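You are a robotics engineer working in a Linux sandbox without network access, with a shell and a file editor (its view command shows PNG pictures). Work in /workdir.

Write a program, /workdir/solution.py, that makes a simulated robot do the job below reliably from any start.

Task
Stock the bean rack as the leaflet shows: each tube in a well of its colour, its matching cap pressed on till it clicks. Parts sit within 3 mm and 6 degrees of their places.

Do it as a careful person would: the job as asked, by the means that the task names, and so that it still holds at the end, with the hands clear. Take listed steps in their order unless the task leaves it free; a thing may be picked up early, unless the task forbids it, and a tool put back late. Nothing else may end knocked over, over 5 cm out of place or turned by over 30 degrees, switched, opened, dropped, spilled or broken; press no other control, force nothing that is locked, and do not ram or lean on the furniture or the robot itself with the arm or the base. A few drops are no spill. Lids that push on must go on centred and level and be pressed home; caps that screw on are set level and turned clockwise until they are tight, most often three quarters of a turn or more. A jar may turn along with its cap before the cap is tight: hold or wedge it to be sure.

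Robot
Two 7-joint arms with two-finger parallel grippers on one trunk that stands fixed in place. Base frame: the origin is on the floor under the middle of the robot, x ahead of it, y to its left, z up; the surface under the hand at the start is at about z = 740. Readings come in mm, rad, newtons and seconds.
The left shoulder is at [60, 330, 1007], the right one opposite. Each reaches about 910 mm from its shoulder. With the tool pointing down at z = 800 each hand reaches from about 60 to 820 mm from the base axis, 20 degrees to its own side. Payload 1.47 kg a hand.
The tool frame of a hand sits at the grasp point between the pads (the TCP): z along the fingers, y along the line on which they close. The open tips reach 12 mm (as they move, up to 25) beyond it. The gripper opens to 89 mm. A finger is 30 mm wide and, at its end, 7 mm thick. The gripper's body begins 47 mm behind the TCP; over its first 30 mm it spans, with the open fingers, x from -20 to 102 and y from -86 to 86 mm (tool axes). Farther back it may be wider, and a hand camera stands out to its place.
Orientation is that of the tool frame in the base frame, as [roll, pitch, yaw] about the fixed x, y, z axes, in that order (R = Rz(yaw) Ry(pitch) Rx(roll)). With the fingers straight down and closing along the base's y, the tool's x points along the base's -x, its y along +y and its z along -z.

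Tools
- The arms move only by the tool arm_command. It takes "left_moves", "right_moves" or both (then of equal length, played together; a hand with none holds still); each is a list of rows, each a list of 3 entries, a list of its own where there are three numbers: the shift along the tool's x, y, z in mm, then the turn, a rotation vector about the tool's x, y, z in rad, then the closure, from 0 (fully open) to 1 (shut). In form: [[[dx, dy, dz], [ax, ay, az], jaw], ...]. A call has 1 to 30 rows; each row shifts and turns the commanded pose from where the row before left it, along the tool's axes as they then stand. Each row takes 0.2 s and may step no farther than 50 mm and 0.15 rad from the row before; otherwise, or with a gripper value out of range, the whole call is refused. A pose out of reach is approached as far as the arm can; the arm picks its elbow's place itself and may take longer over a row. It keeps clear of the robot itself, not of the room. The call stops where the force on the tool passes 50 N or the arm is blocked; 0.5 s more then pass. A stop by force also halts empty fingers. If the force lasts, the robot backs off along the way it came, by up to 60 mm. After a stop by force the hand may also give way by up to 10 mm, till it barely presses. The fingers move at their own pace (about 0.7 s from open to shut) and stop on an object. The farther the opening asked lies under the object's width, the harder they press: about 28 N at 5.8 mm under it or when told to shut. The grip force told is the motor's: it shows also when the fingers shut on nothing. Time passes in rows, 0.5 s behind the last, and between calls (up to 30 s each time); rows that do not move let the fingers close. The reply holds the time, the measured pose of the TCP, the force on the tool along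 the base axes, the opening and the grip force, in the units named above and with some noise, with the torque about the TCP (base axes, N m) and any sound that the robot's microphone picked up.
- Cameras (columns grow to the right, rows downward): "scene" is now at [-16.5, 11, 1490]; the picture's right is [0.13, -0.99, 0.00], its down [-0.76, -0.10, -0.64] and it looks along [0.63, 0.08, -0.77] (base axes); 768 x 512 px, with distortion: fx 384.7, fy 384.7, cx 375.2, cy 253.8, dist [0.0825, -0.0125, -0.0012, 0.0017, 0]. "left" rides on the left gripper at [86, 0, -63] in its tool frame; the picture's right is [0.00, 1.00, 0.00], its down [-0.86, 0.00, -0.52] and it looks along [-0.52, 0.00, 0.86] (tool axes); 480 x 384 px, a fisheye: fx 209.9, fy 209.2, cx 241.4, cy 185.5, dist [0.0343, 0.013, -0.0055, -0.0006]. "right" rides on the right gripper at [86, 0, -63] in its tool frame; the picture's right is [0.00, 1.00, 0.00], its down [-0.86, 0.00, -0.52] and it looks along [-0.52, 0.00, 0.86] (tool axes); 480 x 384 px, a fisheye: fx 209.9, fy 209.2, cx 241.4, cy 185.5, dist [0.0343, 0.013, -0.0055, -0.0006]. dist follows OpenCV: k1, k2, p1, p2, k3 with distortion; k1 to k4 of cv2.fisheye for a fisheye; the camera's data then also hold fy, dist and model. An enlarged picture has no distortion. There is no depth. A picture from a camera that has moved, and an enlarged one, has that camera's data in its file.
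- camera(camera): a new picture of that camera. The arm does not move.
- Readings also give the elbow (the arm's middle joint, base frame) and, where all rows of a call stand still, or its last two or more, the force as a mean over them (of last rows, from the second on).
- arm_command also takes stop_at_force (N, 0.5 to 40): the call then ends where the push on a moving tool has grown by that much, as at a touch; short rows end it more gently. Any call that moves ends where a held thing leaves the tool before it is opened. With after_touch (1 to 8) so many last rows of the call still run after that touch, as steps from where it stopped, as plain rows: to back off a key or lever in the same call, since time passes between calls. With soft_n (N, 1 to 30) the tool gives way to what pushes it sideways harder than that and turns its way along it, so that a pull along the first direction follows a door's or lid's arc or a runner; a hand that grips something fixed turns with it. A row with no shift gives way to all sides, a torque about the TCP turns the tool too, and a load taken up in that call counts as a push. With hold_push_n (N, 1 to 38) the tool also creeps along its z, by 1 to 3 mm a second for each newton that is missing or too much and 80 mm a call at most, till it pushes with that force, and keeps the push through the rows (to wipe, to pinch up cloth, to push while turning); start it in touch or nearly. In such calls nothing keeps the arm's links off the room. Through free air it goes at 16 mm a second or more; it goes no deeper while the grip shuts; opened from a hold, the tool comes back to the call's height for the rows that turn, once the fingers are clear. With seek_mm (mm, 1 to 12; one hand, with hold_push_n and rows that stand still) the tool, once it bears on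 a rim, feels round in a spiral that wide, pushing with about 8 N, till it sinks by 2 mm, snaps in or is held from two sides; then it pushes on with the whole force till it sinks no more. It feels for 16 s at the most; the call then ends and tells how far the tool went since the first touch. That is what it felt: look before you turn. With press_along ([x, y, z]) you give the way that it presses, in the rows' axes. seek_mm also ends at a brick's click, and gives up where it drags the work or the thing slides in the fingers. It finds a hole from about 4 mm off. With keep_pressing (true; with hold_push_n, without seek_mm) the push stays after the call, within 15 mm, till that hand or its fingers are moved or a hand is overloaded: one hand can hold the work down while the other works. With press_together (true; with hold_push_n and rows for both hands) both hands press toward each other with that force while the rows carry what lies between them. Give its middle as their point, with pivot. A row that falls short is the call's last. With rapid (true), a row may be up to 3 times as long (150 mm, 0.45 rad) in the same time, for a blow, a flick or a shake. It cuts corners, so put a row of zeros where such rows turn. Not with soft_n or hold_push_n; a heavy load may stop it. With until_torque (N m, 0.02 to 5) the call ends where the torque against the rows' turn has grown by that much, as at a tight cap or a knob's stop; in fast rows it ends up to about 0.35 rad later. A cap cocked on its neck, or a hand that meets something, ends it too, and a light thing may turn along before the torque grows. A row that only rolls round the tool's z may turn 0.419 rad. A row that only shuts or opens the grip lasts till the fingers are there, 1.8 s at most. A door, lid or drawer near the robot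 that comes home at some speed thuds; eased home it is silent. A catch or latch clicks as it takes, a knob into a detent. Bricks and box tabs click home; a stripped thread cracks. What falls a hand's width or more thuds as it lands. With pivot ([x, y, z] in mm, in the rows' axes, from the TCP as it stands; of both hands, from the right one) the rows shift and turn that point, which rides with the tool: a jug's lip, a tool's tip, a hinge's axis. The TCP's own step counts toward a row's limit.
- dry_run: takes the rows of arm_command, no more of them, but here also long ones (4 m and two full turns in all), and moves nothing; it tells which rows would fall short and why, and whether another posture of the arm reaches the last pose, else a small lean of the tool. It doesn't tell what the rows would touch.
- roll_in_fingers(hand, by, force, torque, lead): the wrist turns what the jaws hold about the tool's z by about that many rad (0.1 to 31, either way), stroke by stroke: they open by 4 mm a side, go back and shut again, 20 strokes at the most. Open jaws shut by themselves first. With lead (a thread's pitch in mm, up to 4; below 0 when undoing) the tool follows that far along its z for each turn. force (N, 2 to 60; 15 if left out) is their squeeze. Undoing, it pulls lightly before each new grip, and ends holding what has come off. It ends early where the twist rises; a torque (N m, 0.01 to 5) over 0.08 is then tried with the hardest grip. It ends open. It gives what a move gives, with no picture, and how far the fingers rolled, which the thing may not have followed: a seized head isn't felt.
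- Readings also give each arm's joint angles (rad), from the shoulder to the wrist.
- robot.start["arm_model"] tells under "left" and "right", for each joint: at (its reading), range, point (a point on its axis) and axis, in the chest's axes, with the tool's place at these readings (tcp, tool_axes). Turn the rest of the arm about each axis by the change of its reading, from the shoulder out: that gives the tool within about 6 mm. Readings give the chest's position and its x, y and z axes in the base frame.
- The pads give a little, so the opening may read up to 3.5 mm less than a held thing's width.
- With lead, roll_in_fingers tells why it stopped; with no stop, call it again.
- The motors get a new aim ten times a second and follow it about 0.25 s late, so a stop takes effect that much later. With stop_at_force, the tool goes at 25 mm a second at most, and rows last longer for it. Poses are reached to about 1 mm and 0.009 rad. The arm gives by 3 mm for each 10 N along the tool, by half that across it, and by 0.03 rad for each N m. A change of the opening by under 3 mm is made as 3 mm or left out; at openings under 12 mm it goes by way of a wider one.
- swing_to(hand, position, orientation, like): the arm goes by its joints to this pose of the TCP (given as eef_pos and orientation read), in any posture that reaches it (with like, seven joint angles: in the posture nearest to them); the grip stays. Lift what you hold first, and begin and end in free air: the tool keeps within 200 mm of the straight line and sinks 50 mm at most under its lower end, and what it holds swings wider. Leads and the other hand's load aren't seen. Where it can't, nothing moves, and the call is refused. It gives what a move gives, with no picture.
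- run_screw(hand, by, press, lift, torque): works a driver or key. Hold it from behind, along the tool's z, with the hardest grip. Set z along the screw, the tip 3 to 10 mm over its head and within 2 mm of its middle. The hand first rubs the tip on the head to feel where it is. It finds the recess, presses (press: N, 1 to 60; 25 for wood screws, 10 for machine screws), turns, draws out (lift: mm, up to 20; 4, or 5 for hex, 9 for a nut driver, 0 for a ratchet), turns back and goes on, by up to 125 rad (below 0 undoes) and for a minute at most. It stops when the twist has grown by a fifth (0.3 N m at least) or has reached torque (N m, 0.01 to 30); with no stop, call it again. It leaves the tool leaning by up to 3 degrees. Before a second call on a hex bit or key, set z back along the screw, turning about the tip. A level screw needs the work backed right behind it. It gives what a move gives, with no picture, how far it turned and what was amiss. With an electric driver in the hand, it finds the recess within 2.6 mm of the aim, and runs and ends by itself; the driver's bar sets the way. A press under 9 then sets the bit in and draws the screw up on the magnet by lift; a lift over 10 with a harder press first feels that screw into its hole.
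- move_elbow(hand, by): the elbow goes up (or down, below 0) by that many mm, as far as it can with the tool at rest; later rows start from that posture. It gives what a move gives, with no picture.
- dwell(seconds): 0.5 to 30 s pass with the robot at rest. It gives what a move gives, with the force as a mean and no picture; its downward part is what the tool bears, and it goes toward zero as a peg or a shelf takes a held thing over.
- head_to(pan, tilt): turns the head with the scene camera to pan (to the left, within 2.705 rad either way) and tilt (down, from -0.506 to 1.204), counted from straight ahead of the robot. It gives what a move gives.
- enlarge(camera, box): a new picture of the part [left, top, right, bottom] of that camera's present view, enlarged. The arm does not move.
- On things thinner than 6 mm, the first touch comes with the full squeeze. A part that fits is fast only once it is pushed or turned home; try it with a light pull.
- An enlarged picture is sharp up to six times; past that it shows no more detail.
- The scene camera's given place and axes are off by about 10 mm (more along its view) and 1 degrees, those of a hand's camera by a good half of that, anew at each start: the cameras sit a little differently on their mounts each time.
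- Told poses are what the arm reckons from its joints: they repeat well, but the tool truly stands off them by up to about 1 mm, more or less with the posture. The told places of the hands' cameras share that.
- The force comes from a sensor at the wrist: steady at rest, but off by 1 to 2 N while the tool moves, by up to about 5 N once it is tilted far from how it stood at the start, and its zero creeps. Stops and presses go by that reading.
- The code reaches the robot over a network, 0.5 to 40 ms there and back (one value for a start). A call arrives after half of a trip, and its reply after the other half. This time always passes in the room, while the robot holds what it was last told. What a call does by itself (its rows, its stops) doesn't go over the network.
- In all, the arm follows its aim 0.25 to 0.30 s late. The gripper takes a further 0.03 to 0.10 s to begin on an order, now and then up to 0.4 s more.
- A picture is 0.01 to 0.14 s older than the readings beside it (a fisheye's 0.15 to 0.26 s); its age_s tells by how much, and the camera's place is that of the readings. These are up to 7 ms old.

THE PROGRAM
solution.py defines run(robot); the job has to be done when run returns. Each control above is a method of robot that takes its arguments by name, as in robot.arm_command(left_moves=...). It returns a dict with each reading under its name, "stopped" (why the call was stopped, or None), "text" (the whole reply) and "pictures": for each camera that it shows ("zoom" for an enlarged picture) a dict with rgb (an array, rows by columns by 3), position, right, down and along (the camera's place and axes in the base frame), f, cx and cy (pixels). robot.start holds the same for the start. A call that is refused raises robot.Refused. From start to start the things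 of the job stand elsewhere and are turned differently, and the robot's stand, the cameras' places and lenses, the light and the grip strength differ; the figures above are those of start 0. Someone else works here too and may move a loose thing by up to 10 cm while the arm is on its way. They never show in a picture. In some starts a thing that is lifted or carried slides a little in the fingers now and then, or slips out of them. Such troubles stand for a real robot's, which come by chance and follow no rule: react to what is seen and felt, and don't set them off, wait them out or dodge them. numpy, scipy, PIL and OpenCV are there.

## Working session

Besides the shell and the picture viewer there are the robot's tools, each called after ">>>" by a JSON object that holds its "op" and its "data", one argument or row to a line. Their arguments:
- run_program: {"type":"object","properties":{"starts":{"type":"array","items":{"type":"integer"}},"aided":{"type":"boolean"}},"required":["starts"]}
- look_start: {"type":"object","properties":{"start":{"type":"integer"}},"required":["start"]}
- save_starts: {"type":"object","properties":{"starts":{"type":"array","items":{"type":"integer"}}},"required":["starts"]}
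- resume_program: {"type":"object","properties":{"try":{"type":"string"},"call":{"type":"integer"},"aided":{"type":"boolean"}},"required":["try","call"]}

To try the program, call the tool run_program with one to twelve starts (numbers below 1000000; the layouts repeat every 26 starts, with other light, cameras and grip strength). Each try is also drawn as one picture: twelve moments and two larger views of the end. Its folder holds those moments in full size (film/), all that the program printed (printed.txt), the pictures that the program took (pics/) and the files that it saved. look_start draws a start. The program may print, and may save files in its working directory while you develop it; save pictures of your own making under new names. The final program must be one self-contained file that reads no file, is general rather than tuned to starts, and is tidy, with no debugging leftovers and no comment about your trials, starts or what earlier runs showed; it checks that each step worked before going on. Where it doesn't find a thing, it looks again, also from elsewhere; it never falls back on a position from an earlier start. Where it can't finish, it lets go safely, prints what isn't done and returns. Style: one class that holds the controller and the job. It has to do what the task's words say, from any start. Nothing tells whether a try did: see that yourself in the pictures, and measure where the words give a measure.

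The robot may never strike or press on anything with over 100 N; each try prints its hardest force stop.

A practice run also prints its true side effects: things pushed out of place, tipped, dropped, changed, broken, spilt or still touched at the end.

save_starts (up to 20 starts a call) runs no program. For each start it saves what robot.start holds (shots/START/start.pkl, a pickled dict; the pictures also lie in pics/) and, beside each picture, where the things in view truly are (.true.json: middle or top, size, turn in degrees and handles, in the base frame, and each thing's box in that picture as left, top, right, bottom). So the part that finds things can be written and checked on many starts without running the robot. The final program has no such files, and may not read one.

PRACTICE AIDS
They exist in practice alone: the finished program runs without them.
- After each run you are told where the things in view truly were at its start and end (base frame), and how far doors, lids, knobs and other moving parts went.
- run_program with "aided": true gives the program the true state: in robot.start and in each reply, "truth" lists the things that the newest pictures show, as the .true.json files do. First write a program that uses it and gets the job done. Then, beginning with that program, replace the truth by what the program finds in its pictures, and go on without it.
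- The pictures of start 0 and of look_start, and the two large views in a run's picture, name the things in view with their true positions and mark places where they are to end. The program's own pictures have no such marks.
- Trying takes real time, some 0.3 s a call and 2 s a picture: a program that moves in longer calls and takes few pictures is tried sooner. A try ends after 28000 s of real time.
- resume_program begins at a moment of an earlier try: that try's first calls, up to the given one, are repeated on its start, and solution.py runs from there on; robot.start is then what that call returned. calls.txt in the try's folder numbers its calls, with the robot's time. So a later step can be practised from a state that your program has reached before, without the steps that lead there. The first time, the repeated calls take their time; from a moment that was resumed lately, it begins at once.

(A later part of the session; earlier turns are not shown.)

```bash
cd /workdir/dev && cat src/40_plan.py
```

```text
    # ------------------------------------------------------------------ room for the hand

    def leaflet_distance(self, points):
        """A lower bound of the distance to the leaflet and the stand behind it."""
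        corners, along, normal = self.leaflet.corners, self.leaflet.along, self.leaflet.normal
        normals = np.array([normal, along, -along, UP])
        return np.max(points @ normals.T - np.max(corners @ normals.T, axis=0), axis=-1)

    @staticmethod
    def cells(points):
        rows, columns = (np.clip(points[..., i] - MAP_ORIGIN[i] + 0.5, 0, MAP_SHAPE[i] - 1).astype(np.int32)
                         for i in (0, 1))
        return rows * MAP_SHAPE[1] + columns

    def add_part(self, heights, part):
        rim = circle(170) @ frame_along(part.axis).T
        for start, end, radius in SHAPES[part.kind].solid:
            profile = [(height, radius) for height in np.arange(start, end, 0.7)]
            profile += list(product((start, end), np.arange(radius, 0, -0.7)))
            points = np.vstack([part.base + part.axis * height + rim * size for height, size in profile])
            np.maximum.at(heights.ravel(), self.cells(points), points[:, 2].astype(np.float32))

    def terrain(self, without=None, parts=None):
        """The height of the top of everything over the table, once for each of the margins."""
        heights = np.full(MAP_SHAPE, TABLE_Z, np.float32)

        def slab(corners, z):
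            cells = np.round(16 * (np.asarray(corners)[:, 1::-1] - MAP_ORIGIN[::-1])).astype(np.int32)
            cv2.fillConvexPoly(heights, cv2.convexHull(cells), float(z), shift=4)

        for board in self.boards:
            slab(board, TABLE_Z + BOARD_HEIGHT)
        for collar in self.collars:
            slab(collar + circle(16)[:, :2] * COLLAR_RADIUS, TABLE_Z + BOARD_HEIGHT + COLLAR_HEIGHT)
        if self.leaflet:
            length, width = RACK_HALF
            for near, z in ((-width, LOW_TIER), (0.0, HIGH_TIER)):
                slab(self.on_rack(list(product((-length, length), (near, width), [0]))), TABLE_Z + z)
            foot, top = self.leaflet.corners[:2], self.leaflet.corners[2:]
            for share in np.linspace(0, 1, 60):
                edge = foot + (top - foot) * share
                slab(np.vstack([edge, top - self.leaflet.normal * 200]), edge[:, 2].max() + 5)
            wall = max(top[:, 0].max() + 45, WORK_AREA[-1, 0])
            heights[int(wall - MAP_ORIGIN[0]):] = 2 * TABLE_Z
        for part in parts or self.loose + self.stocked_parts():
            if part is not without:
                self.add_part(heights, part)
        maps = []
        for margin, growth in zip(MARGINS, np.diff([0, *MARGINS])):
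            shape = cv2.MORPH_ELLIPSE if growth < 6 else cv2.MORPH_RECT
            heights = cv2.dilate(heights, cv2.getStructuringElement(shape, (2 * growth + 1,) * 2))
            on_floor = (heights < TABLE_Z + BOARD_HEIGHT + 1) & (margin < MARGINS[-1])
            maps.append((heights + np.where(on_floor, np.float32(1.8), np.float32(margin + 0.8))).ravel())
        return maps

    @staticmethod
    def tip_length(opening):
        """How far the fingers reach beyond the TCP."""
        return np.sqrt(3025 - (opening / 2 - 9) ** 2) - 29.9

    def hand_points(self, opening, with_body=True):
        finger = np.vstack([box_points(FINGER_BOXES[:2], 7.0), box_points(FINGER_BOXES[2:], 12.0)])
        finger = finger + [0, opening / 2, self.tip_length(opening)]
        return np.vstack([finger, finger * [1, -1, 1]] + [box_points(BODY_BOXES, 24.0)] * with_body)

    def load_points(self, hand):
        """The hand and what it holds, in its tool frame."""
        points = self.hand_points(self.reading[hand + "_grip_width"])
        return np.vstack([points, self.hull_points(self.held[hand])]) if self.held[hand] else points

    @staticmethod
    def placed(points, positions, axes):
        points, positions, axes = (array.astype(np.float32) for array in (points, positions, axes))
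        return positions[:, None] + points @ axes.transpose(0, 2, 1)

    def lift_needed(self, terrain, points):
        """For each cloud of points, how far it has to rise to pass over everything near it."""
        return np.max(terrain[-1][self.cells(points)] - points[..., 2], axis=-1)

    # ------------------------------------------------------------------ reach

    def forward(self, hand, joints):
        """For rows of joint angles: the TCP, the tool's axes, and a point on and the direction of each joint."""
        model, count = self.robot.start["arm_model"][hand], len(joints)
        rotation = np.tile(np.transpose(self.robot.start["chest axes"]), (count, 1, 1))
        shift, points, axes = np.tile(self.robot.start["chest position"], (count, 1)), [], []
        for angles, at, point, axis in zip(joints.T, model["at"], np.array(model["point"]), unit(model["axis"])):
            points.append(shift + rotation @ point)
            axes.append(rotation @ axis)
            rotation = rotation @ turn(np.outer(angles - at, axis))
            shift = points[-1] - rotation @ point
        tool = rotation @ np.transpose(model["tool_axes"])
        return shift + rotation @ np.array(model["tcp"]), tool, np.stack(points, axis=1), np.stack(axes, axis=1)

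    def postures(self, hand, positions, axes):
        """Elbow-up joint angles for tool poses, and a cost of each: infinite where it is out of reach."""
        joints = np.tile([0.0, 0.2, 0.0, 1.6, 0.0, 1.3, 0.0], (len(positions), 1))
        shoulder = self.forward(hand, joints[:1])[2][0, 0]
        wrists = positions - WRIST_BEHIND * axes[:, :, 2] - shoulder
        joints[:, 0] = -SIDE[hand] * np.arctan2(wrists[:, 1], wrists[:, 0])
        _, tool, _, spins = self.forward(hand, joints)
        twist = Rotation.from_matrix(tool.transpose(0, 2, 1) @ axes).as_quat(canonical=True)
        joints[:, 6] = 2 * np.arctan2(twist[:, 2], twist[:, 3]) * np.sum(spins[:, 6] * tool[:, :, 2], axis=1)
        for _ in range(9):
            tcp, tool, points, spins = self.forward(hand, joints)
            turns = Rotation.from_matrix(axes @ tool.transpose(0, 2, 1)).as_rotvec()
            error = np.hstack([(positions - tcp) / 300, turns])
            jacobian = np.concatenate([np.cross(spins, tcp[:, None] - points) / 300, spins], axis=2)
            jacobian[:, 2] = 0
            damped = jacobian @ jacobian.transpose(0, 2, 1) + 1e-3 * np.eye(7)
            step = np.linalg.solve(damped, jacobian @ error[..., None])
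            joints += step[..., 0] / np.maximum(np.abs(step).max(axis=1) / 0.7, 1)
        joints[:, 6] = (joints[:, 6] + np.pi) % (2 * np.pi) - np.pi
        low, high = np.transpose(self.robot.start["arm_model"][hand]["range"])
        room = np.minimum(joints - low, high - joints).min(axis=1)
        stretch = np.linalg.norm(points[:, 5] - shoulder, axis=1)
        crossing = np.maximum(-SIDE[hand] * (wrists[:, 1] + shoulder[1]) - 40, 0)
        costs = (np.maximum(stretch - 590, 0) / 40) ** 2 + (crossing / 110) ** 2 + 2 * np.maximum(0.7 - room, 0)
        costs += 0.25 * joints[:, 4] ** 2 + 0.04 * joints[:, 6] ** 2
        spare = np.min([room - 0.2, (FULL_STRETCH - stretch) / 100, (240 - crossing) / 200,
                        joints[:, 5] - 0.15, 1.7 - np.abs(joints[:, 4])], axis=0)
        reserve = 0.04 if self.held[hand] else 0.0
        return joints, np.where((np.abs(error).max(axis=1) < 0.01) & (spare + reserve > 0), costs, np.inf)

    # ------------------------------------------------------------------ grasps

    def grasps(self, part, scatter=0.0):
        """Ways to hold a part, as its pose in the tool frame, each with its width and a cost."""
        grasps = []
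        for low, high, radius in SHAPES[part.kind].grips:
            tip, hand = self.tip_length(2 * radius), self.hand_points(2 * radius + 2)
            if high - low > 30:
                holds = product(LEANS, np.linspace(low, high, 5 + (high - low > 50) * 2), [0], (-3, 2.2, 6, 9.5, 13))
            else:
                holds = product(LEANS, [(low + high) / 2], (-10, -5, 0, 5, 10), (-1, 1.5, 4, 6, 9, 13))
            for hold in holds:
                lean, height, aside, depth = hold + scatter * self.random.uniform(-1, 1, 4) * [0.17, 7, 2.5, 2.5]
                axis = np.array([np.sin(lean), 0, -np.cos(lean)])
                grasp = self.posed(part, [aside, 0, tip - depth] - axis * height, axis)
                line = grasp.base + np.outer(np.linspace(low, high, 30), axis)
                inset = np.minimum(16 - np.abs(line[:, 0]), np.minimum(tip - line[:, 2], line[:, 2] - tip + 39))
                contact = np.mean(inset > 1.5) * (high - low) / min(high - low, 28)
                if contact <= 0.45 or self.hull_points(grasp)[:, 2].min() <= -40:
                    continue
                if self.distance_to(grasp, hand).min() > 0.3:
                    covers_band = part.kind == "tube" and np.hypot(*(self.mark_middle(grasp)[::2] - [0, 5])) < 28
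                    grasp.width = 2 * radius
                    grasp.cost = (4 * (1 - min(contact, 1)) + 0.25 * max(12 - inset.max(), 0) + 0.03 * abs(aside)
                                  + 0.4 * covers_band)
                    grasps.append(grasp)
        return grasps

    def hand_poses(self, grasps, part, terrain, slack=0.0):
        """The tool's poses that hold a part with each grasp, spun about its axis, and what their room costs."""
        angles = np.radians(range(0, 360, 15 if abs(part.axis[2]) > 0.5 else 5))
        spins = frame_along(part.axis) @ turn(np.outer(angles, UP))
        held_axes = np.array([grasp.axis for grasp in grasps])
        across = unit(np.cross([0, 1, 0], held_axes))
        frames = np.stack([across, np.cross(held_axes, across), held_axes], axis=-1)
        axes = spins[None] @ frames.transpose(0, 2, 1)[:, None]
        positions = part.base - np.einsum("gsij,gj->gsi", axes, np.array([grasp.base for grasp in grasps]))
        tilts = angle_between(axes[..., 2], -UP)
        own = np.zeros(MAP_SHAPE, np.float32)
        self.add_part(own, self.posed(part, part.base - UP * slack, part.axis))
        poses = Record(positions=positions, axes=axes, grades=np.zeros(tilts.shape, int), lifts=np.zeros(tilts.shape))
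        part_lift = self.lift_needed(terrain, self.hull_points(part))
        widths = np.array([grasp.width for grasp in grasps])
        for width in np.unique(widths):
            hands = self.hand_points(width + FINGER_PLAY), self.hand_points(width, False)
            upright = np.argwhere((tilts < STEEPEST_TILT) & (widths == width)[:, None])
            for first in range(0, len(upright), 300):
                batch = tuple(upright[first:first + 300].T)
                points, shut = (self.placed(hand, positions[batch], axes[batch]) for hand in hands)
                cells = self.cells(points)
                passes = np.all(points[..., 2] > own.ravel()[cells], axis=1)
                passes &= np.all(shut[..., 2] > terrain[0][self.cells(shut)], axis=1)
                margins_kept = sum(np.all(points[..., 2] > heights[cells], axis=1) for heights in terrain[:-1])
                poses.grades[batch] = passes * margins_kept
                poses.lifts[batch] = np.maximum(self.lift_needed(terrain, points), max(part_lift, 35)) + 4
        poses.costs = MARGIN_COSTS[poses.grades] + 2.5 * tilts ** 2
        return poses

    def reach_costs(self, hand, poses, wanted):
        """The costs of poses with the arm's share, for the wanted grasps: down at the part and lifted."""
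        costs = np.full(poses.costs.shape, np.inf)
        chosen = np.isfinite(poses.costs) & wanted[:, None]
        if chosen.any():
            down, axes = poses.positions[chosen], poses.axes[chosen]
            lifted = down + np.outer(poses.lifts[chosen], UP)
            reach = self.postures(hand, np.vstack([down, lifted]), np.vstack([axes, axes]))[1]
            noise = self.random.random(chosen.sum()) * 0.4 * min(self.setbacks, 5)
            costs[chosen] = poses.costs[chosen] + reach.reshape(2, -1).mean(axis=0) + noise
        return costs

    @staticmethod
    def least_costs(poses):
        """For each grasp, the least cost of its poses that an arm may reach."""
        wrists = poses.positions - WRIST_BEHIND * poses.axes[..., 2]
        distances = np.minimum(*(np.linalg.norm(wrists - SHOULDER * [1, side, 1], axis=-1) for side in SIDE.values()))
        return np.where(distances < FULL_STRETCH + WRIST_ASIDE, poses.costs, np.inf).min(axis=1)

    @staticmethod
    def shortlist(grasps, costs):
        """Which grasps are among the four cheapest of their lean."""
        leans = np.array([grasp.axis for grasp in grasps]).round(3)
        alike = np.all(leans[:, None] == leans[None], axis=2)
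        return np.isfinite(costs) & (np.sum(alike & (costs[None] < costs[:, None]), axis=1) < 4)

    def roomy_grasps(self, part, terrain):
        """The grasps that a part's place has room for. Where they are few, each setback makes the search finer."""
        roomy = []
        for attempt in range(1 + 12 * min(self.setbacks, 3)):
            grasps = self.grasps(part, min(attempt, 1))
            roomy += compress(grasps, np.isfinite(self.least_costs(self.hand_poses(grasps, part, terrain))))
            if len(roomy) > 20:
                break
        return roomy

    def mark_in_sight(self, grasp):
        """Whether the hand's own camera can measure a part that is held like this."""
        sight = CAMERA_AT - self.mark_middle(grasp)
        return grasp.kind in ("cap", "funnel") or np.sin(angle_between(sight, grasp.axis)) > 0.36

    def plan_transfer(self, grasps, part, goal, terrain):
        """The cheapest hand, grasp and pose to take a part with so that it can be put at the goal, or None."""
        take, put = self.hand_poses(grasps, part, terrain), self.hand_poses(grasps, goal, terrain)
        own_costs = np.array([grasp.cost + 1.5 * (not self.mark_in_sight(grasp)) for grasp in grasps])
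        wanted = self.shortlist(grasps, own_costs + self.least_costs(take) + self.least_costs(put))
        plans = []
        for hand in SIDE:
            costs = self.reach_costs(hand, take, wanted)
            costs += (own_costs + self.reach_costs(hand, put, np.isfinite(costs).any(axis=1)).min(axis=1))[:, None]
            best = np.unravel_index(np.argmin(costs), costs.shape)
            plans.append(Record(hand=hand, cost=costs[best], grasp=grasps[best[0]], position=take.positions[best],
                                axes=take.axes[best], lift=take.lifts[best], part=part, goal=goal))
        plan = min(plans, key=lambda plan: plan.cost)
        return plan if np.isfinite(plan.cost) else None

    def plan_putting(self, hand, goal):
        """The best pose to put the held part at the goal with, or to let it go just short of it; or None."""
        terrain = self.terrain()
        for short in (0, 2, 5, 9, 14):
            released = self.posed(goal, goal.base + UP * short, goal.axis)
            poses = self.hand_poses([self.held[hand]], released, terrain, slack=6.0)
            costs = self.reach_costs(hand, poses, np.array([True]))[0]
            best = 0, np.argmin(costs)
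            if np.isfinite(costs.min()):
                return Record(position=poses.positions[best], axes=poses.axes[best], lift=poses.lifts[best],
                              short=short)
        return None

    def plan_press(self, cap):
        """The best hand and pose that hold the shut fingers' tips just over the middle of a cap."""
        touches = []
        for lean in LEANS[np.abs(LEANS) < 0.9]:
            axis = np.array([0, np.sin(lean), -np.cos(lean)])
            edge = np.array([0, -FINGER_BOXES[0][3] * np.sign(lean), self.tip_length(0)])
            touches.append(self.posed(cap, edge - axis * (SHAPES["cap"].height + PRESS_GAP), axis))
            touches[-1].width = 0.0
        poses, plans = self.hand_poses(touches, cap, self.terrain()), []
        for hand in SIDE:
            costs = self.reach_costs(hand, poses, np.full(len(touches), True)) + 0.5 * (hand in self.parked)
            best = np.unravel_index(np.argmin(costs), costs.shape)
            plans.append(Record(hand=hand, cost=costs[best], position=poses.positions[best], axes=poses.axes[best],
                                lift=poses.lifts[best]))
        plan = min(plans, key=lambda plan: plan.cost)
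        if np.isinf(plan.cost):
            raise RuntimeError(f"no room to press the {self.name(cap)}")
        return plan

    def seat(self, kind, well):
        """The pose in which a part is stocked."""
        base = WELLS[well] - UP * WELL_DEPTH
        if kind == "cap":
            tube = self.stocked.get(("tube", well))
            base = (tube.base if tube else base) + UP * (SHAPES["tube"].height - CAP_OVERLAP)
        return Record(kind=kind, colour=self.rack.colours.get(well), base=self.on_rack(base), axis=UP)

    def laid(self, part, spot, axis):
        """A part with this axis that touches the table, its middle over the spot."""
        base = spot - axis * SHAPES[part.kind].height / 2
        return self.posed(part, base + UP * (TABLE_Z - self.lowest_z(part.kind, base, axis)), axis)

    def table_spots(self, part):
        """Poses for a part on the bare table, where both hands reach it: standing, else lying, else upside down."""
        cells = np.argwhere(self.bare_table[::5, ::5] > 40) * 5
        spots = np.column_stack([self.from_plan(cells[:, ::-1]), np.full(len(cells), TABLE_Z)])
        room = np.minimum(self.bare_table[tuple(cells.T)], self.rack_distance(spots))
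        for other in self.loose:
            if other is not part:
                room = np.minimum(room, self.distance_to(other, spots + UP * 15))
        costs = np.linalg.norm(spots[:, :2] - [430, 0], axis=1) + 5 * np.maximum(85 - room, 0)
        standing, lying = [], []
        for _ in range(2):
            spot = spots[np.argmin(costs)]
            costs += 300 * (np.linalg.norm(spots - spot, axis=1) < 120)
            standing.append(self.posed(part, spot, UP))
            lying += [self.laid(part, spot, unit([x, y, SHAPES[part.kind].slope]))
                      for x, y in ((-1, 0), (0, 1), (0, -1))]
        return standing + lying + [self.laid(part, standing[0].base, -UP)]

    def plan_move(self, part, seat):
        """Take a part straight to its seat if that is easy, else to the table, to be taken anew from there."""
        terrain, upright = self.terrain(without=part), part.axis[2] > 0.99
        if not (grasps := self.roomy_grasps(part, terrain)):
            return None
        direct = seat and upright and self.plan_transfer(grasps, part, seat, terrain)
        spots = self.table_spots(part)
        others = [spot for spot in spots
                  if angle_between(spot.axis, part.axis) > 0.2 or np.linalg.norm(spot.base - part.base) > 60]
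        if direct and (direct.cost < 5 or others[0] is not spots[0]):
            return direct
        for spot in others:
            if staged := self.plan_transfer(grasps, part, spot, terrain):
                return direct if direct and direct.cost < staged.cost + 3.5 else staged
        return direct or None

    def taking_cost(self, part, terrain):
        grasps = self.grasps(part)
        return np.min(self.least_costs(self.hand_poses(grasps, part, terrain)) + [grasp.cost for grasp in grasps])

    def pushing_poses(self, part, way):
        """Poses of the shut hand, upright or leaning, with the fingers' narrow side just behind a lying part."""
        hull, across = self.hull_points(part), np.cross(UP, way)
        leans = turn(np.vstack([np.zeros(3), circle(8) * 0.35]))
        yaws = np.arctan2(way[1], way[0]) + np.array([0, np.pi])
        axes = (leans[:, None] @ turn(np.outer(yaws, UP)) @ FINGERS_DOWN).reshape(-1, 3, 3)
        points = self.placed(self.hand_points(0), np.zeros((len(axes), 3)), axes)
        heights = self.lowest_z(part.kind, part.base, part.axis) + 4 - points[..., 2].min(axis=1)
        fronts = np.where(points[..., 2] + heights[:, None] < hull[:, 2].max() + 3, points @ way, -np.inf).max(axis=1)
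        behind, asides = np.min(hull @ way) - PUSH_GAP - fronts, (part.base - 12 * axes[..., 2]) @ across
        positions = np.column_stack([behind, asides, heights]) @ [way, across, UP]
        offsets = [across * aside + UP * higher for aside in (0, -5, 5) for higher in (0, 10)]
        return np.vstack([positions + offset for offset in offsets]), np.vstack([axes] * len(offsets))

    def plan_push(self, part):
        """The best way to push a lying part that is hemmed in lengthwise, to where it is easier to take; or None."""
        terrain, plans = self.terrain(without=part), []
        if abs(part.axis[2]) > 0.4 or (limit := self.taking_cost(part, terrain) - 0.5 * self.setbacks) < 2:
            return None
        for length, way in product((50, 75, 110), np.outer([1, -1], unit(part.axis * [1, 1, 0]))):
            goal = self.posed(part, part.base + way * length, part.axis)
            swept = np.linspace(self.hull_points(part, -3), self.hull_points(goal, -3), 30)
            if not self.over_table(self.mark_middle(goal)) or np.any(swept[..., 2] < terrain[0][self.cells(swept)]):
                continue
            (positions, axes), shift = self.pushing_poses(part, way), way * (length + PUSH_GAP)
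            points = self.placed(self.hand_points(0), positions, axes)[:, None] + np.linspace(0, shift, 12)[:, None]
            grades = sum(np.all(points[..., 2] > heights[self.cells(points)], axis=(1, 2)) for heights in terrain[:-1])
            costs = MARGIN_COSTS[grades] / 4 + angle_between(axes[..., 2], -UP)
            costs += self.taking_cost(goal, terrain) + length / 100
            for hand in SIDE:
                reach = np.maximum(*(self.postures(hand, positions + step, axes)[1] for step in (0, shift))) / 4
                best = np.argmin(costs + reach)
                plans.append(Record(hand=hand, cost=costs[best] + reach[best], position=positions[best],
                                    axes=axes[best], shift=shift, grasp=None, part=part, goal=goal))
        return min((plan for plan in plans if plan.cost < limit), key=lambda plan: plan.cost, default=None)

    def rack_moves(self):
        """The shifts and turns of the rack, the gentlest first, after which its last wells can be filled."""
        seats, needs = [self.seat(*seat) for seat in SEATS], []
        for index in (-1, -2):
            grasps = self.grasps(seats[index])
            poses = self.hand_poses(grasps, seats[index], self.terrain(parts=seats[:index]))
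            needs.append((poses, self.shortlist(grasps, poses.costs.min(axis=1))))
        edges = [np.linspace(corners, np.roll(corners, 1, axis=0), 30).reshape(-1, 2)
                 for corners in (*self.boards, self.leaflet.corners[:2, :2])]
        things = np.vstack(edges + [self.hull_points(part)[:, :2] for part in self.loose]) - self.rack.origin[:2]

        def cost(shift, angle):
            seen = [(things - shift[:2] * share) @ (turn(UP * angle * share) @ self.rack.axes)[:2, :2]
                    for share in (0.5, 1)]
            overlap = np.max(np.min(RACK_HALF + 8 - np.abs(seen), axis=-1))
            turned = angle_between(turn(UP * angle) @ self.rack.axes[:, 0], self.rack_home.along)
            size = np.array([np.linalg.norm(self.rack.origin + shift - self.rack_home.origin), turned]) / RACK_LEEWAY
            return size @ size + 4 * (size.max() > 1) + max(overlap, 0) / 3

        def serves(poses, wanted, shift, angle):
            origin, spin = self.rack.origin, turn(UP * angle)
            positions = origin + shift + (poses.positions - origin) @ spin.T + [14 if shift.any() else 4, 0, 0]
            moved = Record(positions=positions, axes=spin @ poses.axes, costs=poses.costs, lifts=poses.lifts)
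            return any(np.isfinite(self.reach_costs(hand, moved, wanted)).any() for hand in SIDE)

        shifts = [-length * way for length in (15, 30, 45, 60, 80, 100) for way in circle(3, -0.75, 1.5)]
        moves = sorted(product(shifts, np.radians([0, -9, 9, -18, 18, -27, 27, -38, 38])), key=lambda move: cost(*move))
        return (move for move in [(np.zeros(3), 0.0), *moves] if all(serves(*need, *move) for need in needs))

    def plan_draw(self, shift, angle):
        """The best hand and poses to draw the empty rack by its high tier with, or None."""
        terrain, points, spin, plans = self.terrain(), self.hand_points(RACK_OPENING), turn(UP * angle), []
        for hand, along, yaw in product(SIDE, np.linspace(-81, 81, 7), (0, np.pi)):
            grip = self.on_rack([along, WELLS[0, 1], HIGH_TIER - 13 + self.tip_length(RACK_HALF[1])])
            positions = np.array([grip, self.rack.origin + shift + spin @ (grip - self.rack.origin)])
            axes = np.array([np.eye(3), spin]) @ self.rack.axes @ turn(UP * yaw) @ FINGERS_DOWN
            cloud = self.placed(points, positions, axes)[0]
            if np.all(cloud[:, 2] > terrain[1][self.cells(cloud)]):
                cost = self.postures(hand, positions, axes)[1].sum() + abs(along) / 30
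                plans.append(Record(hand=hand, cost=cost, positions=positions, axes=axes))
        return min((plan for plan in plans if np.isfinite(plan.cost)), key=lambda plan: plan.cost, default=None)
```

```bash
cd /workdir/dev && cat src/50_arm.py
```

```text
    # ------------------------------------------------------------------ moving

    def command(self, hand, rows, **options):
        """Play rows on one arm. Returns why they were cut short, or None."""
        self.parked.discard(hand)
        for first in range(0, len(rows), 30):
            reply = self.call("arm_command", **{hand + "_moves": rows[first:first + 30]}, **options)
            self.check_hold(hand)
            if reply["stopped"]:
                return reply["stopped"]
        return None

    def check_hold(self, hand):
        part = self.held[hand]
        if part and self.reading[hand + "_grip_width"] < 9:
            self.held[hand] = None
            raise RuntimeError(f"the {self.name(part)} slipped out of the fingers")

    def open_to(self, hand, opening):
        self.jaw[hand] = float(np.clip(1 - opening / FULL_OPENING, 0, 1))
        self.command(hand, [[[0, 0, 0], [0, 0, 0], self.jaw[hand]]])

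    def glide(self, hand, shift, axes=None, step=45.0, **options):
        """Shift the tool along a straight line, turning it to the axes if any are given."""
        frame = self.pose(hand)[1]
        spin = np.zeros(3) if axes is None else Rotation.from_matrix(frame.T @ axes).as_rotvec()
        count = int(max(np.linalg.norm(shift) / step, np.linalg.norm(spin) / 0.14)) + 1
        shifts = shift @ frame @ turn(np.outer(np.arange(count) / count, spin)) / count
        rows = [[row.tolist(), (spin / count).tolist(), self.jaw[hand]] for row in shifts]
        return self.command(hand, rows, **options)

    def steer(self, hand, target, axes, point=np.zeros(3), tolerance=0.5, **options):
        """Bring a point of the tool frame to the target. Returns why that was cut short, or None."""
        for attempt in range(5):
            position, frame = self.pose(hand)
            turning = Rotation.from_matrix(frame.T @ axes).magnitude() > 0.012
            shift = target - position - (axes if turning else frame) @ point
            if not turning and np.linalg.norm(shift * [1, 1, 0.5]) < tolerance:
                break
            if stopped := self.glide(hand, shift * (0.8 if attempt else 1), axes if turning else None, **options):
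                return stopped
        return None

    def overhead(self, hand, position, axes):
        """A tool position raised to its travelling height, or as far towards that as the arm reaches.

        A part is carried low, so that it cannot fall far, as long as the places of all others are known.
        """
        height = CARRYING_Z if self.held[hand] and not self.missing_seat() else CRUISING_Z
        lift = max(height - position[2] - np.min(self.load_points(hand) @ axes[2]), 0)
        positions = position + np.outer(np.linspace(lift, 0, 8), UP)
        reachable = np.isfinite(self.postures(hand, positions, np.tile(axes, (8, 1, 1)))[1])
        return positions[np.argmax(reachable)] if reachable.any() else position

    def rise(self, hand):
        """Lift the hand straight up, clear of everything near it."""
        position, axes = self.pose(hand)
        lift = max(self.lift_needed(self.terrain(), position + self.load_points(hand) @ axes.T), 0)
        target = self.overhead(hand, position + UP * min(lift, 200), axes)
        if target[2] > position[2] + 6:
            self.steer(hand, target, axes, tolerance=3, step=15)

    def free_ways(self, hand, start, end):
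        """The joint angles to pass between two postures, for ways on which the hand meets nothing."""
        terrain, load = self.terrain(), self.load_points(hand)
        for detour, shares in product(np.linspace(0, 1, 60), ([0.5], [0.05, 0.95])):
            aside = detour * (UP_AND_IN + 0.25 * self.random.normal(size=7))
            vias = [start + share * (end - start) + aside for share in shares if detour]
            path = np.vstack([np.linspace(first, last, 20) for first, last in pairwise([start, *vias, end])])
            lifts = self.lift_needed(terrain, self.placed(load, *self.forward(hand, path)[:2]))
            if lifts.max() <= max(8, lifts[0], lifts[-1]):
                yield vias

    def follow(self, hand, positions, axes):
        """Move the tool in gentle rows along close poses, the first of which stands for its present one."""
        def steps(picks):
            shifts = np.einsum("ni,nij->nj", np.diff(positions[picks], axis=0), axes[picks[:-1]])
            return shifts, Rotation.from_matrix(axes[picks[:-1]].transpose(0, 2, 1) @ axes[picks[1:]]).as_rotvec()

        progress = np.cumsum([0, *np.max(np.linalg.norm(steps(np.arange(len(axes))), axis=2).T / GENTLE_STEP, axis=1)])
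        picks = np.searchsorted(progress, np.linspace(0, progress[-1], int(progress[-1]) + 2))
        rows = [[shift.tolist(), spin.tolist(), self.jaw[hand]] for shift, spin in zip(*steps(picks))]
        if stopped := self.command(hand, rows):
            raise RuntimeError(stopped)

    def detours(self, terrain, path):
        """Offsets that bend a part's path aside, so that it passes over as little as it can, the best first."""
        shares = np.linspace(0, 1, len(path))[:, None]
        bends = self.random.normal(size=(600, 2, 3)) * np.linspace(0, [240, 240, 0], 600)[:, None]
        offsets = 3 * shares * (1 - shares) * np.hstack([1 - shares, shares]) @ bends
        paths = (path + offsets)[:, ::4]
        things = np.minimum(terrain[-1][self.cells(paths)] - terrain[-1].min(), 100) / 20
        risks = 1 + things + 4 * (self.rack_distance(paths) < 30) + np.maximum(NEAREST_CARRY_X - paths[..., 0], 0) / 25
        costs = np.sum(risks[:, 1:] * np.linalg.norm(np.diff(paths, axis=1), axis=2), axis=1)
        order = np.argsort(costs)[:np.sum(costs < costs[0] - 40)]
        return offsets[[*order[:4], *order[4:60:8], 0]]

    def lead(self, hand, end):
        """Carry a part to a posture, round or just over what is in the way. Returns whether it has arrived."""
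        direct, axes = self.forward(hand, np.linspace(self.reading[hand + "_joint angles"], end, 400))[:2]
        terrain, load = self.terrain(), self.load_points(hand)
        for positions in direct + self.detours(terrain, direct + axes @ self.mark_middle(self.held[hand])):
            needed = self.lift_needed(terrain, self.placed(load, positions, axes))
            covered = np.cumsum([0, *np.linalg.norm(np.diff(positions, axis=0), axis=1)])
            lifts = np.max(needed + 14 - np.abs(covered[:, None] - covered), axis=1, initial=0)
            positions[:, 2] += lifts
            if lifts.max() < 170 and np.isfinite(self.postures(hand, positions[10::10], axes[10::10])[1]).all():
                self.glide(hand, UP * lifts[0], step=GENTLE_STEP[0])
                self.follow(hand, positions, axes)
                position, frame = self.pose(hand)
                return np.linalg.norm(position - positions[-1]) < 10 and np.abs(frame - axes[-1]).max() < 0.05
        return False

    def swing(self, hand, position, axes):
        """Swing through free air to a pose, by way of a higher one where something is in the way."""
        self.rise(hand)
        self.parked.discard(hand)
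        end = self.postures(hand, position[None], axes[None])[0][0]
        if self.held[hand] and self.setbacks < 3 and self.lead(hand, end):
            return
        for attempt in range(5):
            start = np.array(self.reading[hand + "_joint angles"])
            way = next(islice(self.free_ways(hand, start, end), 6 * attempt, None), None)
            if way is None:
                break
            stops = [(*(pose[0] for pose in self.forward(hand, via[None])[:2]), via) for via in way]
            with suppress(self.robot.Refused):
                for stop, frame, joints in stops + [(position, axes, end)]:
                    reply = self.call("swing_to", hand=hand, position=stop.tolist(), like=joints.tolist(),
                                      orientation=Rotation.from_matrix(frame).as_euler("xyz").tolist())
                    self.check_hold(hand)
                    if reply["stopped"]:
                        raise RuntimeError(reply["stopped"])
                return
        raise RuntimeError("no free way for the arm")

    def park(self, hand):
        if hand not in self.parked:
            self.swing(hand, PARKING * [1, SIDE[hand], 1], turn(UP * 0.6 * SIDE[hand]) @ FINGERS_DOWN)
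            self.parked.add(hand)

    def travel(self, hand, position, axes):
        """Go to a pose, or to travelling height over it, with the other hand out of the way."""
        self.park("left" if hand == "right" else "right")
        self.swing(hand, self.overhead(hand, position, axes), axes)

    def hidden(self, terrain, target, eyes):
        """For each eye, whether something stands between it and the target."""
        rays = target + unit(eyes - target)[:, None] * np.arange(30, 170, 5.0)[:, None]
        return np.any(rays[..., 2] < terrain[2][self.cells(rays)], axis=1)

    def look_from(self, hand, target, offset, yaw, radius, part=None):
        """A view of the target's surroundings, from a free place near this offset and yaw of the hand."""
        terrain, count = self.terrain(without=part), 200
        noise = self.random.normal(size=(count, 4)) * np.linspace(0, 1, count)[:, None]
        elsewhere = turn(UP * self.random.normal() * 0.2 * min(self.setbacks, 3))
        eyes = target + np.linalg.norm(offset) * unit(elsewhere @ unit(offset) + 0.35 * noise[:, :3])
        axes = turn(np.outer(yaw + 0.6 * noise[:, 3], UP)) @ FINGERS_DOWN
        axes = shortest_turn(axes @ CLEAR_SIGHT, target - eyes) @ axes
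        positions = eyes - axes @ CAMERA_AT
        points = self.placed(self.load_points(hand), positions, axes)
        costs = self.postures(hand, positions, axes)[1] + 2 * np.sum(noise ** 2, axis=1)
        costs += 8 * self.hidden(terrain, target, eyes) * (part is not None)
        costs[(self.lift_needed(terrain, points) > -10) | (points[..., 2].min(axis=1) < CRUISING_Z)] = np.inf
        if np.isinf(costs.min()):
            raise RuntimeError("no place to look from")
        self.travel(hand, positions[np.argmin(costs)], axes[np.argmin(costs)])
        return self.look(hand, np.vstack([target + circle(16) * radius, target + UP * 70]), (2, 2))

    @staticmethod
    def near_hand(point):
        return "left" if point[1] > 0 else "right"

    def bearing(self, hand, point):
        """The direction from a hand's shoulder to a point, as an angle."""
        return np.arctan2(point[1] - SHOULDER[1] * SIDE[hand], point[0] - SHOULDER[0])
```

```bash
cd /workdir/dev && cat src/30_parts.py
```

```text
    # ------------------------------------------------------------------ the parts

    @staticmethod
    def posed(part, base, axis):
        return Record(kind=part.kind, colour=part.colour, base=np.array(base, float), axis=unit(axis))

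    def turned(self, part, axis):
        """A part with another axis through the middle of its mark."""
        return self.posed(part, self.mark_middle(part) - axis * np.mean(SHAPES[part.kind].mark[:2]), axis)

    def within(self, part, origin, axes):
        """A part's pose in the frame with this origin and these axes."""
        return self.posed(part, (part.base - origin) @ axes, part.axis @ axes)

    def out_of(self, part, origin, axes):
        """The pose in the base frame of a part that is given in the frame with this origin and these axes."""
        return self.posed(part, origin + axes @ part.base, axes @ part.axis)

    def stocked_parts(self):
        return [self.out_of(part, self.rack.origin, self.rack.axes) for part in self.stocked.values()]

    def held_part(self, hand):
        return self.out_of(self.held[hand], *self.pose(hand))

    @staticmethod
    def name(part):
        return f"{part.colour} {part.kind}" if part.colour else part.kind

    @staticmethod
    def mark_middle(part):
        return part.base + part.axis * np.mean(SHAPES[part.kind].mark[:2])

    @staticmethod
    def hull_points(part, margin=0.0):
        rim = circle(12) @ frame_along(part.axis).T
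        return np.vstack([part.base + part.axis * height + rim * (radius + margin)
                          for start, end, radius in SHAPES[part.kind].solid
                          for height in (start - margin, end + margin)])

    @staticmethod
    def lowest_z(kind, bases, axes):
        slant = np.sqrt(np.maximum(1 - axes[..., 2] ** 2, 0))
        corners = [axes[..., 2] * height - slant * radius for height, radius in SHAPES[kind].profile]
        return bases[..., 2] + np.min(corners, axis=0)

    @staticmethod
    def distance_to(part, points):
        """How far points lie outside a part."""
        along = (points - part.base) @ part.axis
        across = np.linalg.norm(points - part.base - along[..., None] * part.axis, axis=-1)
        return np.min([np.hypot(np.maximum(across - radius, 0), along - np.clip(along, start, end))
                       for start, end, radius in SHAPES[part.kind].solid], axis=0)

    @staticmethod
    def outline(part, base, axis, eye):
        """The edges of a part that an eye sees, in pieces: points, tangents, outward directions and look."""
        shape, height = SHAPES[part.kind], (eye - base) @ axis
        towards = eye - base - axis * height
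        distance = max(np.linalg.norm(towards), 1e-6)

        def rim(arc, level, size, outwards):
            return arc * size + UP * level, np.cross(UP, arc), np.broadcast_to(outwards, arc.shape)

        def flanks(low, first, high, last):
            cosine = (first + (last - first) * (height - low) / (high - low)) / distance
            grazing, count = np.arccos(np.clip(cosine, -1, 1)), int((high - low) / 2.2) * (abs(cosine) < 1)
            sides = np.repeat(circle(2, -2 * grazing, 4 * grazing), count, axis=0)
            shares, line = np.tile(np.linspace(0.1, 0.9, count), 2), sides * (last - first) + UP * (high - low)
            return sides * first + UP * low + line * shares[:, None], line, sides

        if part.colour:
            start, end, radius = shape.mark
            limit = np.arccos(min(radius / distance, 1.0))
            count = int(16 * limit) + 2
            near, far = circle(count, -0.92 * limit, 1.84 * limit), circle(52 - count, limit, 2 * (np.pi - limit))
            pieces = [(*flanks(start, radius, end, radius), part.colour)]
            for level, outwards in ((start, -UP), (end, UP)):
                if part.kind == "cap" and (height - level) * outwards[2] > 0:
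                    pieces.append((*rim(far, level, radius, far), part.colour))
                    pieces.append((*rim(near, level, radius, -near), "shade"))
                else:
                    pieces.append((*rim(near, level, radius, outwards), part.colour))
        else:
            edges = [flanks(*low, *high) for low, high in zip(shape.profile, shape.profile[1:])]
            edges += [rim(circle(int(2.5 * size)), level, size, UP) for level, size in shape.rims]
            points, tangents, outwards = (np.vstack(column) for column in zip(*edges))
            rays = points[:, None] + unit([distance, 0, height] - points)[:, None] * np.arange(1, 100, 0.9)[:, None]
            outside = np.interp(rays[..., 2], *np.transpose(shape.profile), left=0, right=0)
            depths = outside - np.linalg.norm(rays[..., :2], axis=-1)
            seen = ~np.any((depths > 0.3) & (depths < shape.wall - 0.3), axis=1)
            pieces = [(points[seen], tangents[seen], outwards[seen], "any")]
        frame = np.array([towards / distance, np.cross(axis, towards / distance), axis])
        return [(base + points @ frame, tangents @ frame, outwards @ frame, look)
                for points, tangents, outwards, look in pieces]

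    def measure(self, part, views, slack, reaches, slack_axes=np.eye(3)):
        """Refine a part's pose on its edges. The result's shares tell how much of it each view shows."""
        middle = np.mean(SHAPES[part.kind].mark[:2])
        origin, axes, shares = self.fit(
            views, lambda origin, frame, eye: self.outline(part, origin - frame[:, 2] * middle, frame[:, 2], eye),
            self.mark_middle(part), frame_along(part.axis), slack, reaches, slack_axes)
        measured = self.posed(part, origin - axes[:, 2] * middle, axes[:, 2])
        measured.shares = shares
        return measured

    def gap_under(self, part):
        """How far a part has to rise to rest on the table or on a board."""
        gaps = TABLE_Z + np.array([0.0, BOARD_HEIGHT]) - self.lowest_z(part.kind, part.base, part.axis)
        hull = self.hull_points(part)
        foot = tuple(hull[hull[:, 2] < hull[:, 2].min() + 2, :2].mean(axis=0))
        inside = max([cv2.pointPolygonTest(board.astype(np.float32), foot, True) for board in self.boards], default=-99)
        return gaps[np.argmin(np.abs(gaps) + [3 * (inside > 8), 3 * (inside < -8)])]

    def at_rest(self, part, views):
        """Measure a loose part. It rests on the table or a board, and stands or lies flat unless it shows a lean."""
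        part = free = self.measure(part, views, [3, 3, 3, 0.15, 0.15, 0.15], (3, 2, 2))
        slope = SHAPES[part.kind].slope
        for axis, limit in ((UP, 0.3), (-UP, 0.3), (unit([*unit(free.axis[:2]), slope]), 0.12 + slope / 2)):
            if (lean := angle_between(free.axis, axis)) < limit:
                flat = self.measure(self.turned(free, axis), views, [3, 3, 3, 1e-5, 1e-5, 0.1], (3, 2, 2))
                if lean < 0.4 * limit or flat.shares.mean() > free.shares.mean() - 0.04:
                    part = flat
        if part.kind == "tube":
            ways = part, self.turned(part, -part.axis)
            merits = [self.score(way, views) + 350 * way.axis[2] - 60 * abs(self.gap_under(way)) for way in ways]
            ways[1].shares = part.shares
            part = ways[int(merits[1] > merits[0] + 40)]
        gap = self.gap_under(part)
        part.base[2] += gap * (abs(gap) < 6.5)
        return part

    @staticmethod
    def skin_points(kind):
        """Patches of a part's surface, by look: their places, normals, areas and weights in its own frame."""
        patches = {}
        for start, first, end, last, look, weight in SHAPES[kind].skin:
            length = np.hypot(end - start, last - first)
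            count = int(np.ceil(length / (12 if look == "dark" else 6.5)))
            for row in range(count):
                share = (row + 0.5) / count
                radius = first + share * (last - first)
                rim = circle(int(np.clip(radius, 5, 18)), row)
                normals = (rim * (end - start) + UP * (first - last)) / length
                area = np.full(len(rim), 2 * np.pi * radius / len(rim) * length / count)
                places = rim * radius + UP * (start + share * (end - start))
                patches.setdefault(look, []).append(np.column_stack([places, normals, area * weight]))
        return {look: np.vstack(rows) for look, rows in patches.items()}

    def evidence(self, part, skin, bases, axes, views):
        """For each pose, the area in the views that looks as the part would, less the area that does not."""
        frames, scores = frame_along(axes).transpose(0, 2, 1), np.zeros(len(bases))
        for look, patches in skin.items():
            points, normals = bases[:, None] + patches[:, :3] @ frames, patches[:, 3:6] @ frames
            for view in views:
                sight = unit(self.eye(view) - points)
                facing = np.maximum(np.einsum("npi,npi->np", sight, normals), 0)
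                weights = facing * patches[:, 6]
                if look == "mirror":
                    weights = weights * (2 * facing * normals[..., 2] - sight[..., 2] > 0.15)
                cue = self.free_cue(view, {"own": part.colour, "mirror": "grey"}.get(look, look))
                scores += np.nansum(sample(cue, self.project(view, points)) * weights, axis=1)
        return scores

    def score(self, part, views):
        return self.evidence(part, self.skin_points(part.kind), part.base[None], part.axis[None], views)[0]

    def free_cue(self, view, look):
        """A cue, slightly blurred, that says nothing where the known things of that look are."""
        if ("free", look) not in view.maps:
            cue = np.clip(self.raw_cue(view, look), -1, 1)
            stocked = self.stocked_parts()
            known = [self.hull_points(part, 2.0) for part in stocked
                     if part.kind == "cap" and part.colour == look or look not in COLOURS]
            if look in COLOURS:
                band = np.vstack([circle(12) * 17 + UP * height for height in SHAPES["tube"].mark[:2]])
                known += [part.base + band for part in stocked if (part.kind, part.colour) == ("tube", look)]
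                known += [self.on_rack(WELLS[well] + circle(16) * 24)
                          for well, colour in self.rack.colours.items() if colour == look]
            elif look != "amber":
                known += [self.leaflet.corners, self.rack_corners()]
            mask = self.covered(view, known)
            cue[mask] = np.minimum(cue[mask], -0.15)
            self.remember(view, ("free", look), cv2.GaussianBlur(cue, (0, 0), 1.0))
        return view.maps["free", look]

    def rack_corners(self):
        length, width = RACK_HALF + 2
        return self.on_rack(list(product((-length, length), (-width, width), (0, HIGH_TIER))))

    def rack_distance(self, points):
        """How far points lie beside the rack, seen from above."""
        return np.max(np.abs((points - self.rack.origin) @ self.rack.axes)[..., :2] - RACK_HALF, axis=-1)

    def over_table(self, place):
        return np.all(place > WORK_AREA[0] - 5) and np.all(place < WORK_AREA[-1]) and self.leaflet_distance(place) > 5

    def blobs(self, view, mask):
        """The middles of the blobs in a mask that may be of a part, the largest first."""
        mask = cv2.morphologyEx(mask.astype(np.uint8), cv2.MORPH_OPEN, np.ones((2, 2)))
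        _, _, stats, centres = cv2.connectedComponentsWithStats(mask)
        scales = np.array([self.pixels_per_mm(view, spot) for spot in self.at_height(view, centres, TABLE_Z + 30)])
        areas = stats[:, cv2.CC_STAT_AREA] / scales ** 2
        return centres[[index for index in np.argsort(-areas) if 35 < areas[index] < 5000]]

    def sightings(self, views, look):
        """Places over the table where blobs of one look in two views meet."""
        blobs = [(self.eye(view), self.rays(view, self.blobs(view, self.free_cue(view, look) > 0))) for view in views]
        places = []
        for (eye_a, rays_a), (eye_b, rays_b) in combinations(blobs, 2):
            for ray_a, ray_b in product(rays_a, rays_b):
                ranges = np.linalg.lstsq(np.column_stack([ray_a, -ray_b]), eye_b - eye_a, rcond=None)[0]
                near_a, near_b = eye_a + ray_a * ranges[0], eye_b + ray_b * ranges[1]
                places.append((np.linalg.norm(near_a - near_b), (near_a + near_b) / 2))
        places.sort(key=lambda entry: entry[0])
        return [place for miss, place in places if miss < 22 and self.over_table(place)]

    def best_pose(self, part, place, views, axis=None):
        """Let a swarm of poses around a place, with any axis or the given one, climb to the best supported."""
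        shape, skin, count = SHAPES[part.kind], self.skin_points(part.kind), 120 if axis is None else 40
        middle, freedom = np.mean(shape.mark[:2]), 0.04 * (axis is None)

        def worth(middles, axes):
            bases = middles - axes * middle
            sunk = np.maximum(TABLE_Z - 2 - self.lowest_z(part.kind, bases, axes), 0)
            return self.evidence(part, skin, bases, axes, views) - 40 * sunk

        def jitter(count):
            return self.random.normal(size=(count, 3)) * self.random.random((count, 1))

        axes = np.tile(axis, (count, 1)) if axis is not None else unit(np.vstack([circle(40), jitter(count - 40)]))
        middles = place + 5 * jitter(count)
        middles[::2] += axes[::2] * (middle - self.random.uniform(0, shape.height, (count // 2, 1)))
        middles[:, 2] += np.maximum(TABLE_Z - self.lowest_z(part.kind, middles - axes * middle, axes), 0)
        scores = worth(middles, axes)
        for spread in np.geomspace(6, 0.8, 16):
            new_middles = middles + jitter(len(axes)) * spread
            new_axes = unit(axes + jitter(len(axes)) * spread * freedom)
            new_scores = worth(new_middles, new_axes)
            better = new_scores > scores
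            middles[better], axes[better], scores[better] = new_middles[better], new_axes[better], new_scores[better]
            order = np.argsort(-scores)
            order = np.concatenate([order[:len(order) * 3 // 4], order[:len(order) // 6]])
            middles, axes, scores = middles[order], axes[order], scores[order]
        best = self.posed(part, middles[0] - axes[0] * middle, axes[0])
        best.score = scores[0]
        return best

    def wrong_way_round(self, cap, view):
        """Above 0 if a view shows a cap's unevenly shaded hollow as its top, or its even top as its hollow."""
        facing = unit(self.eye(view) - self.mark_middle(cap)) @ cap.axis
        if abs(facing) < 0.2 or not self.shows(view, self.mark_middle(cap)):
            return 0.0
        face = cap.base + cap.axis * SHAPES["cap"].height * (facing > 0)
        points = face + np.multiply.outer(np.linspace(4, 14.5, 8), circle(40) @ frame_along(cap.axis).T)
        light = np.log(np.nan_to_num(sample(view.rgb, self.project(view, points))).mean(axis=-1) + 5)
        return min(np.percentile(np.abs(np.diff(light, axis=0)), 85) - 0.1, 0.04) * facing

    def rated(self, part, views):
        """Measure a guess, and rate it by the area that looks right (score) and by its edges (support)."""
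        part = self.at_rest(part, views)
        if part.kind == "cap" and part.shares @ [self.wrong_way_round(part, view) for view in views] > 0:
            part = self.at_rest(self.turned(part, -part.axis), views)
        part.score, part.support = self.score(part, views), np.sort(part.shares)[-2:].mean()
        return part

    def part_at(self, kinds, colour, place, views):
        """The part that best explains what the views show at a place, or None."""
        guesses = [self.best_pose(Record(kind=kind, colour=colour), place, views, axis)
                   for kind in kinds for axis in (None, UP)]
        best = max(guesses, key=lambda guess: guess.score)
        guesses = [guess for guess in guesses if guess.kind == best.kind and guess.score > max(0.5 * best.score, 100)]
        if not guesses:
            return None
        if best.kind == "cap":
            guesses = [self.turned(guess, guess.axis * np.sign(guess.axis[2] + 1e-9)) for guess in guesses]
            guesses += [self.turned(best, axis) for axis in unit(UP + 0.5 * circle(5))]
        if best.kind == "funnel":
            lying = unit(circle(10) + UP * SHAPES["funnel"].slope)
            fallen = [self.best_pose(best, place, views, axis) for axis in (-UP, *lying)]
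            guesses += [self.measure(guess, views, [6, 6, 6, 0.3, 0.3, 0.3], (7, 5, 4))
                        for guess in sorted(fallen, key=lambda guess: -guess.score)[:4]]
        part = max((self.rated(guess, views) for guess in guesses), key=lambda guess: guess.shares.sum())
        return part if part.support > 0.45 and part.score > 100 else None

    def find_parts(self, views):
        """Update the list of loose parts: follow the known ones that the views cover, and seek new ones."""
        unseen = [part for part in self.loose if sum(self.shows(view, self.mark_middle(part)) for view in views) < 2]
        followed = [self.rated(part, views) for part in self.loose if not any(part is other for other in unseen)]
        found = [part for part in followed if part.shares.max() > 0.55 and part.support > 0.3]
        for look, kinds in TELLING_LOOKS.items():
            tried = []
            for place in self.sightings(views, look):
                sure = [part for part in found + unseen if part.support > 0.6]
                if (all(self.distance_to(part, place) > 4 for part in sure)
                        and all(np.linalg.norm(place - other) > 14 for other in tried)):
                    tried.append(place)
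                    found += filter(None, [self.part_at(kinds, look if look in COLOURS else None, place, views)])
        self.loose = []
        found.sort(key=lambda part: -part.score * part.support)
        for part in sorted(found + unseen, key=lambda part: part.support < 0.6):
            core = part.base + np.outer(np.linspace(0.15, 0.85, 5) * SHAPES[part.kind].height, part.axis)
            twins = sum(self.name(other) == self.name(part) for other in self.loose + self.stocked_parts())
            if (all(self.distance_to(other, core).min() > 5 for other in self.loose)
                    and twins < max(list(self.rack.colours.values()).count(part.colour), 1)):
                self.loose.append(part)
```

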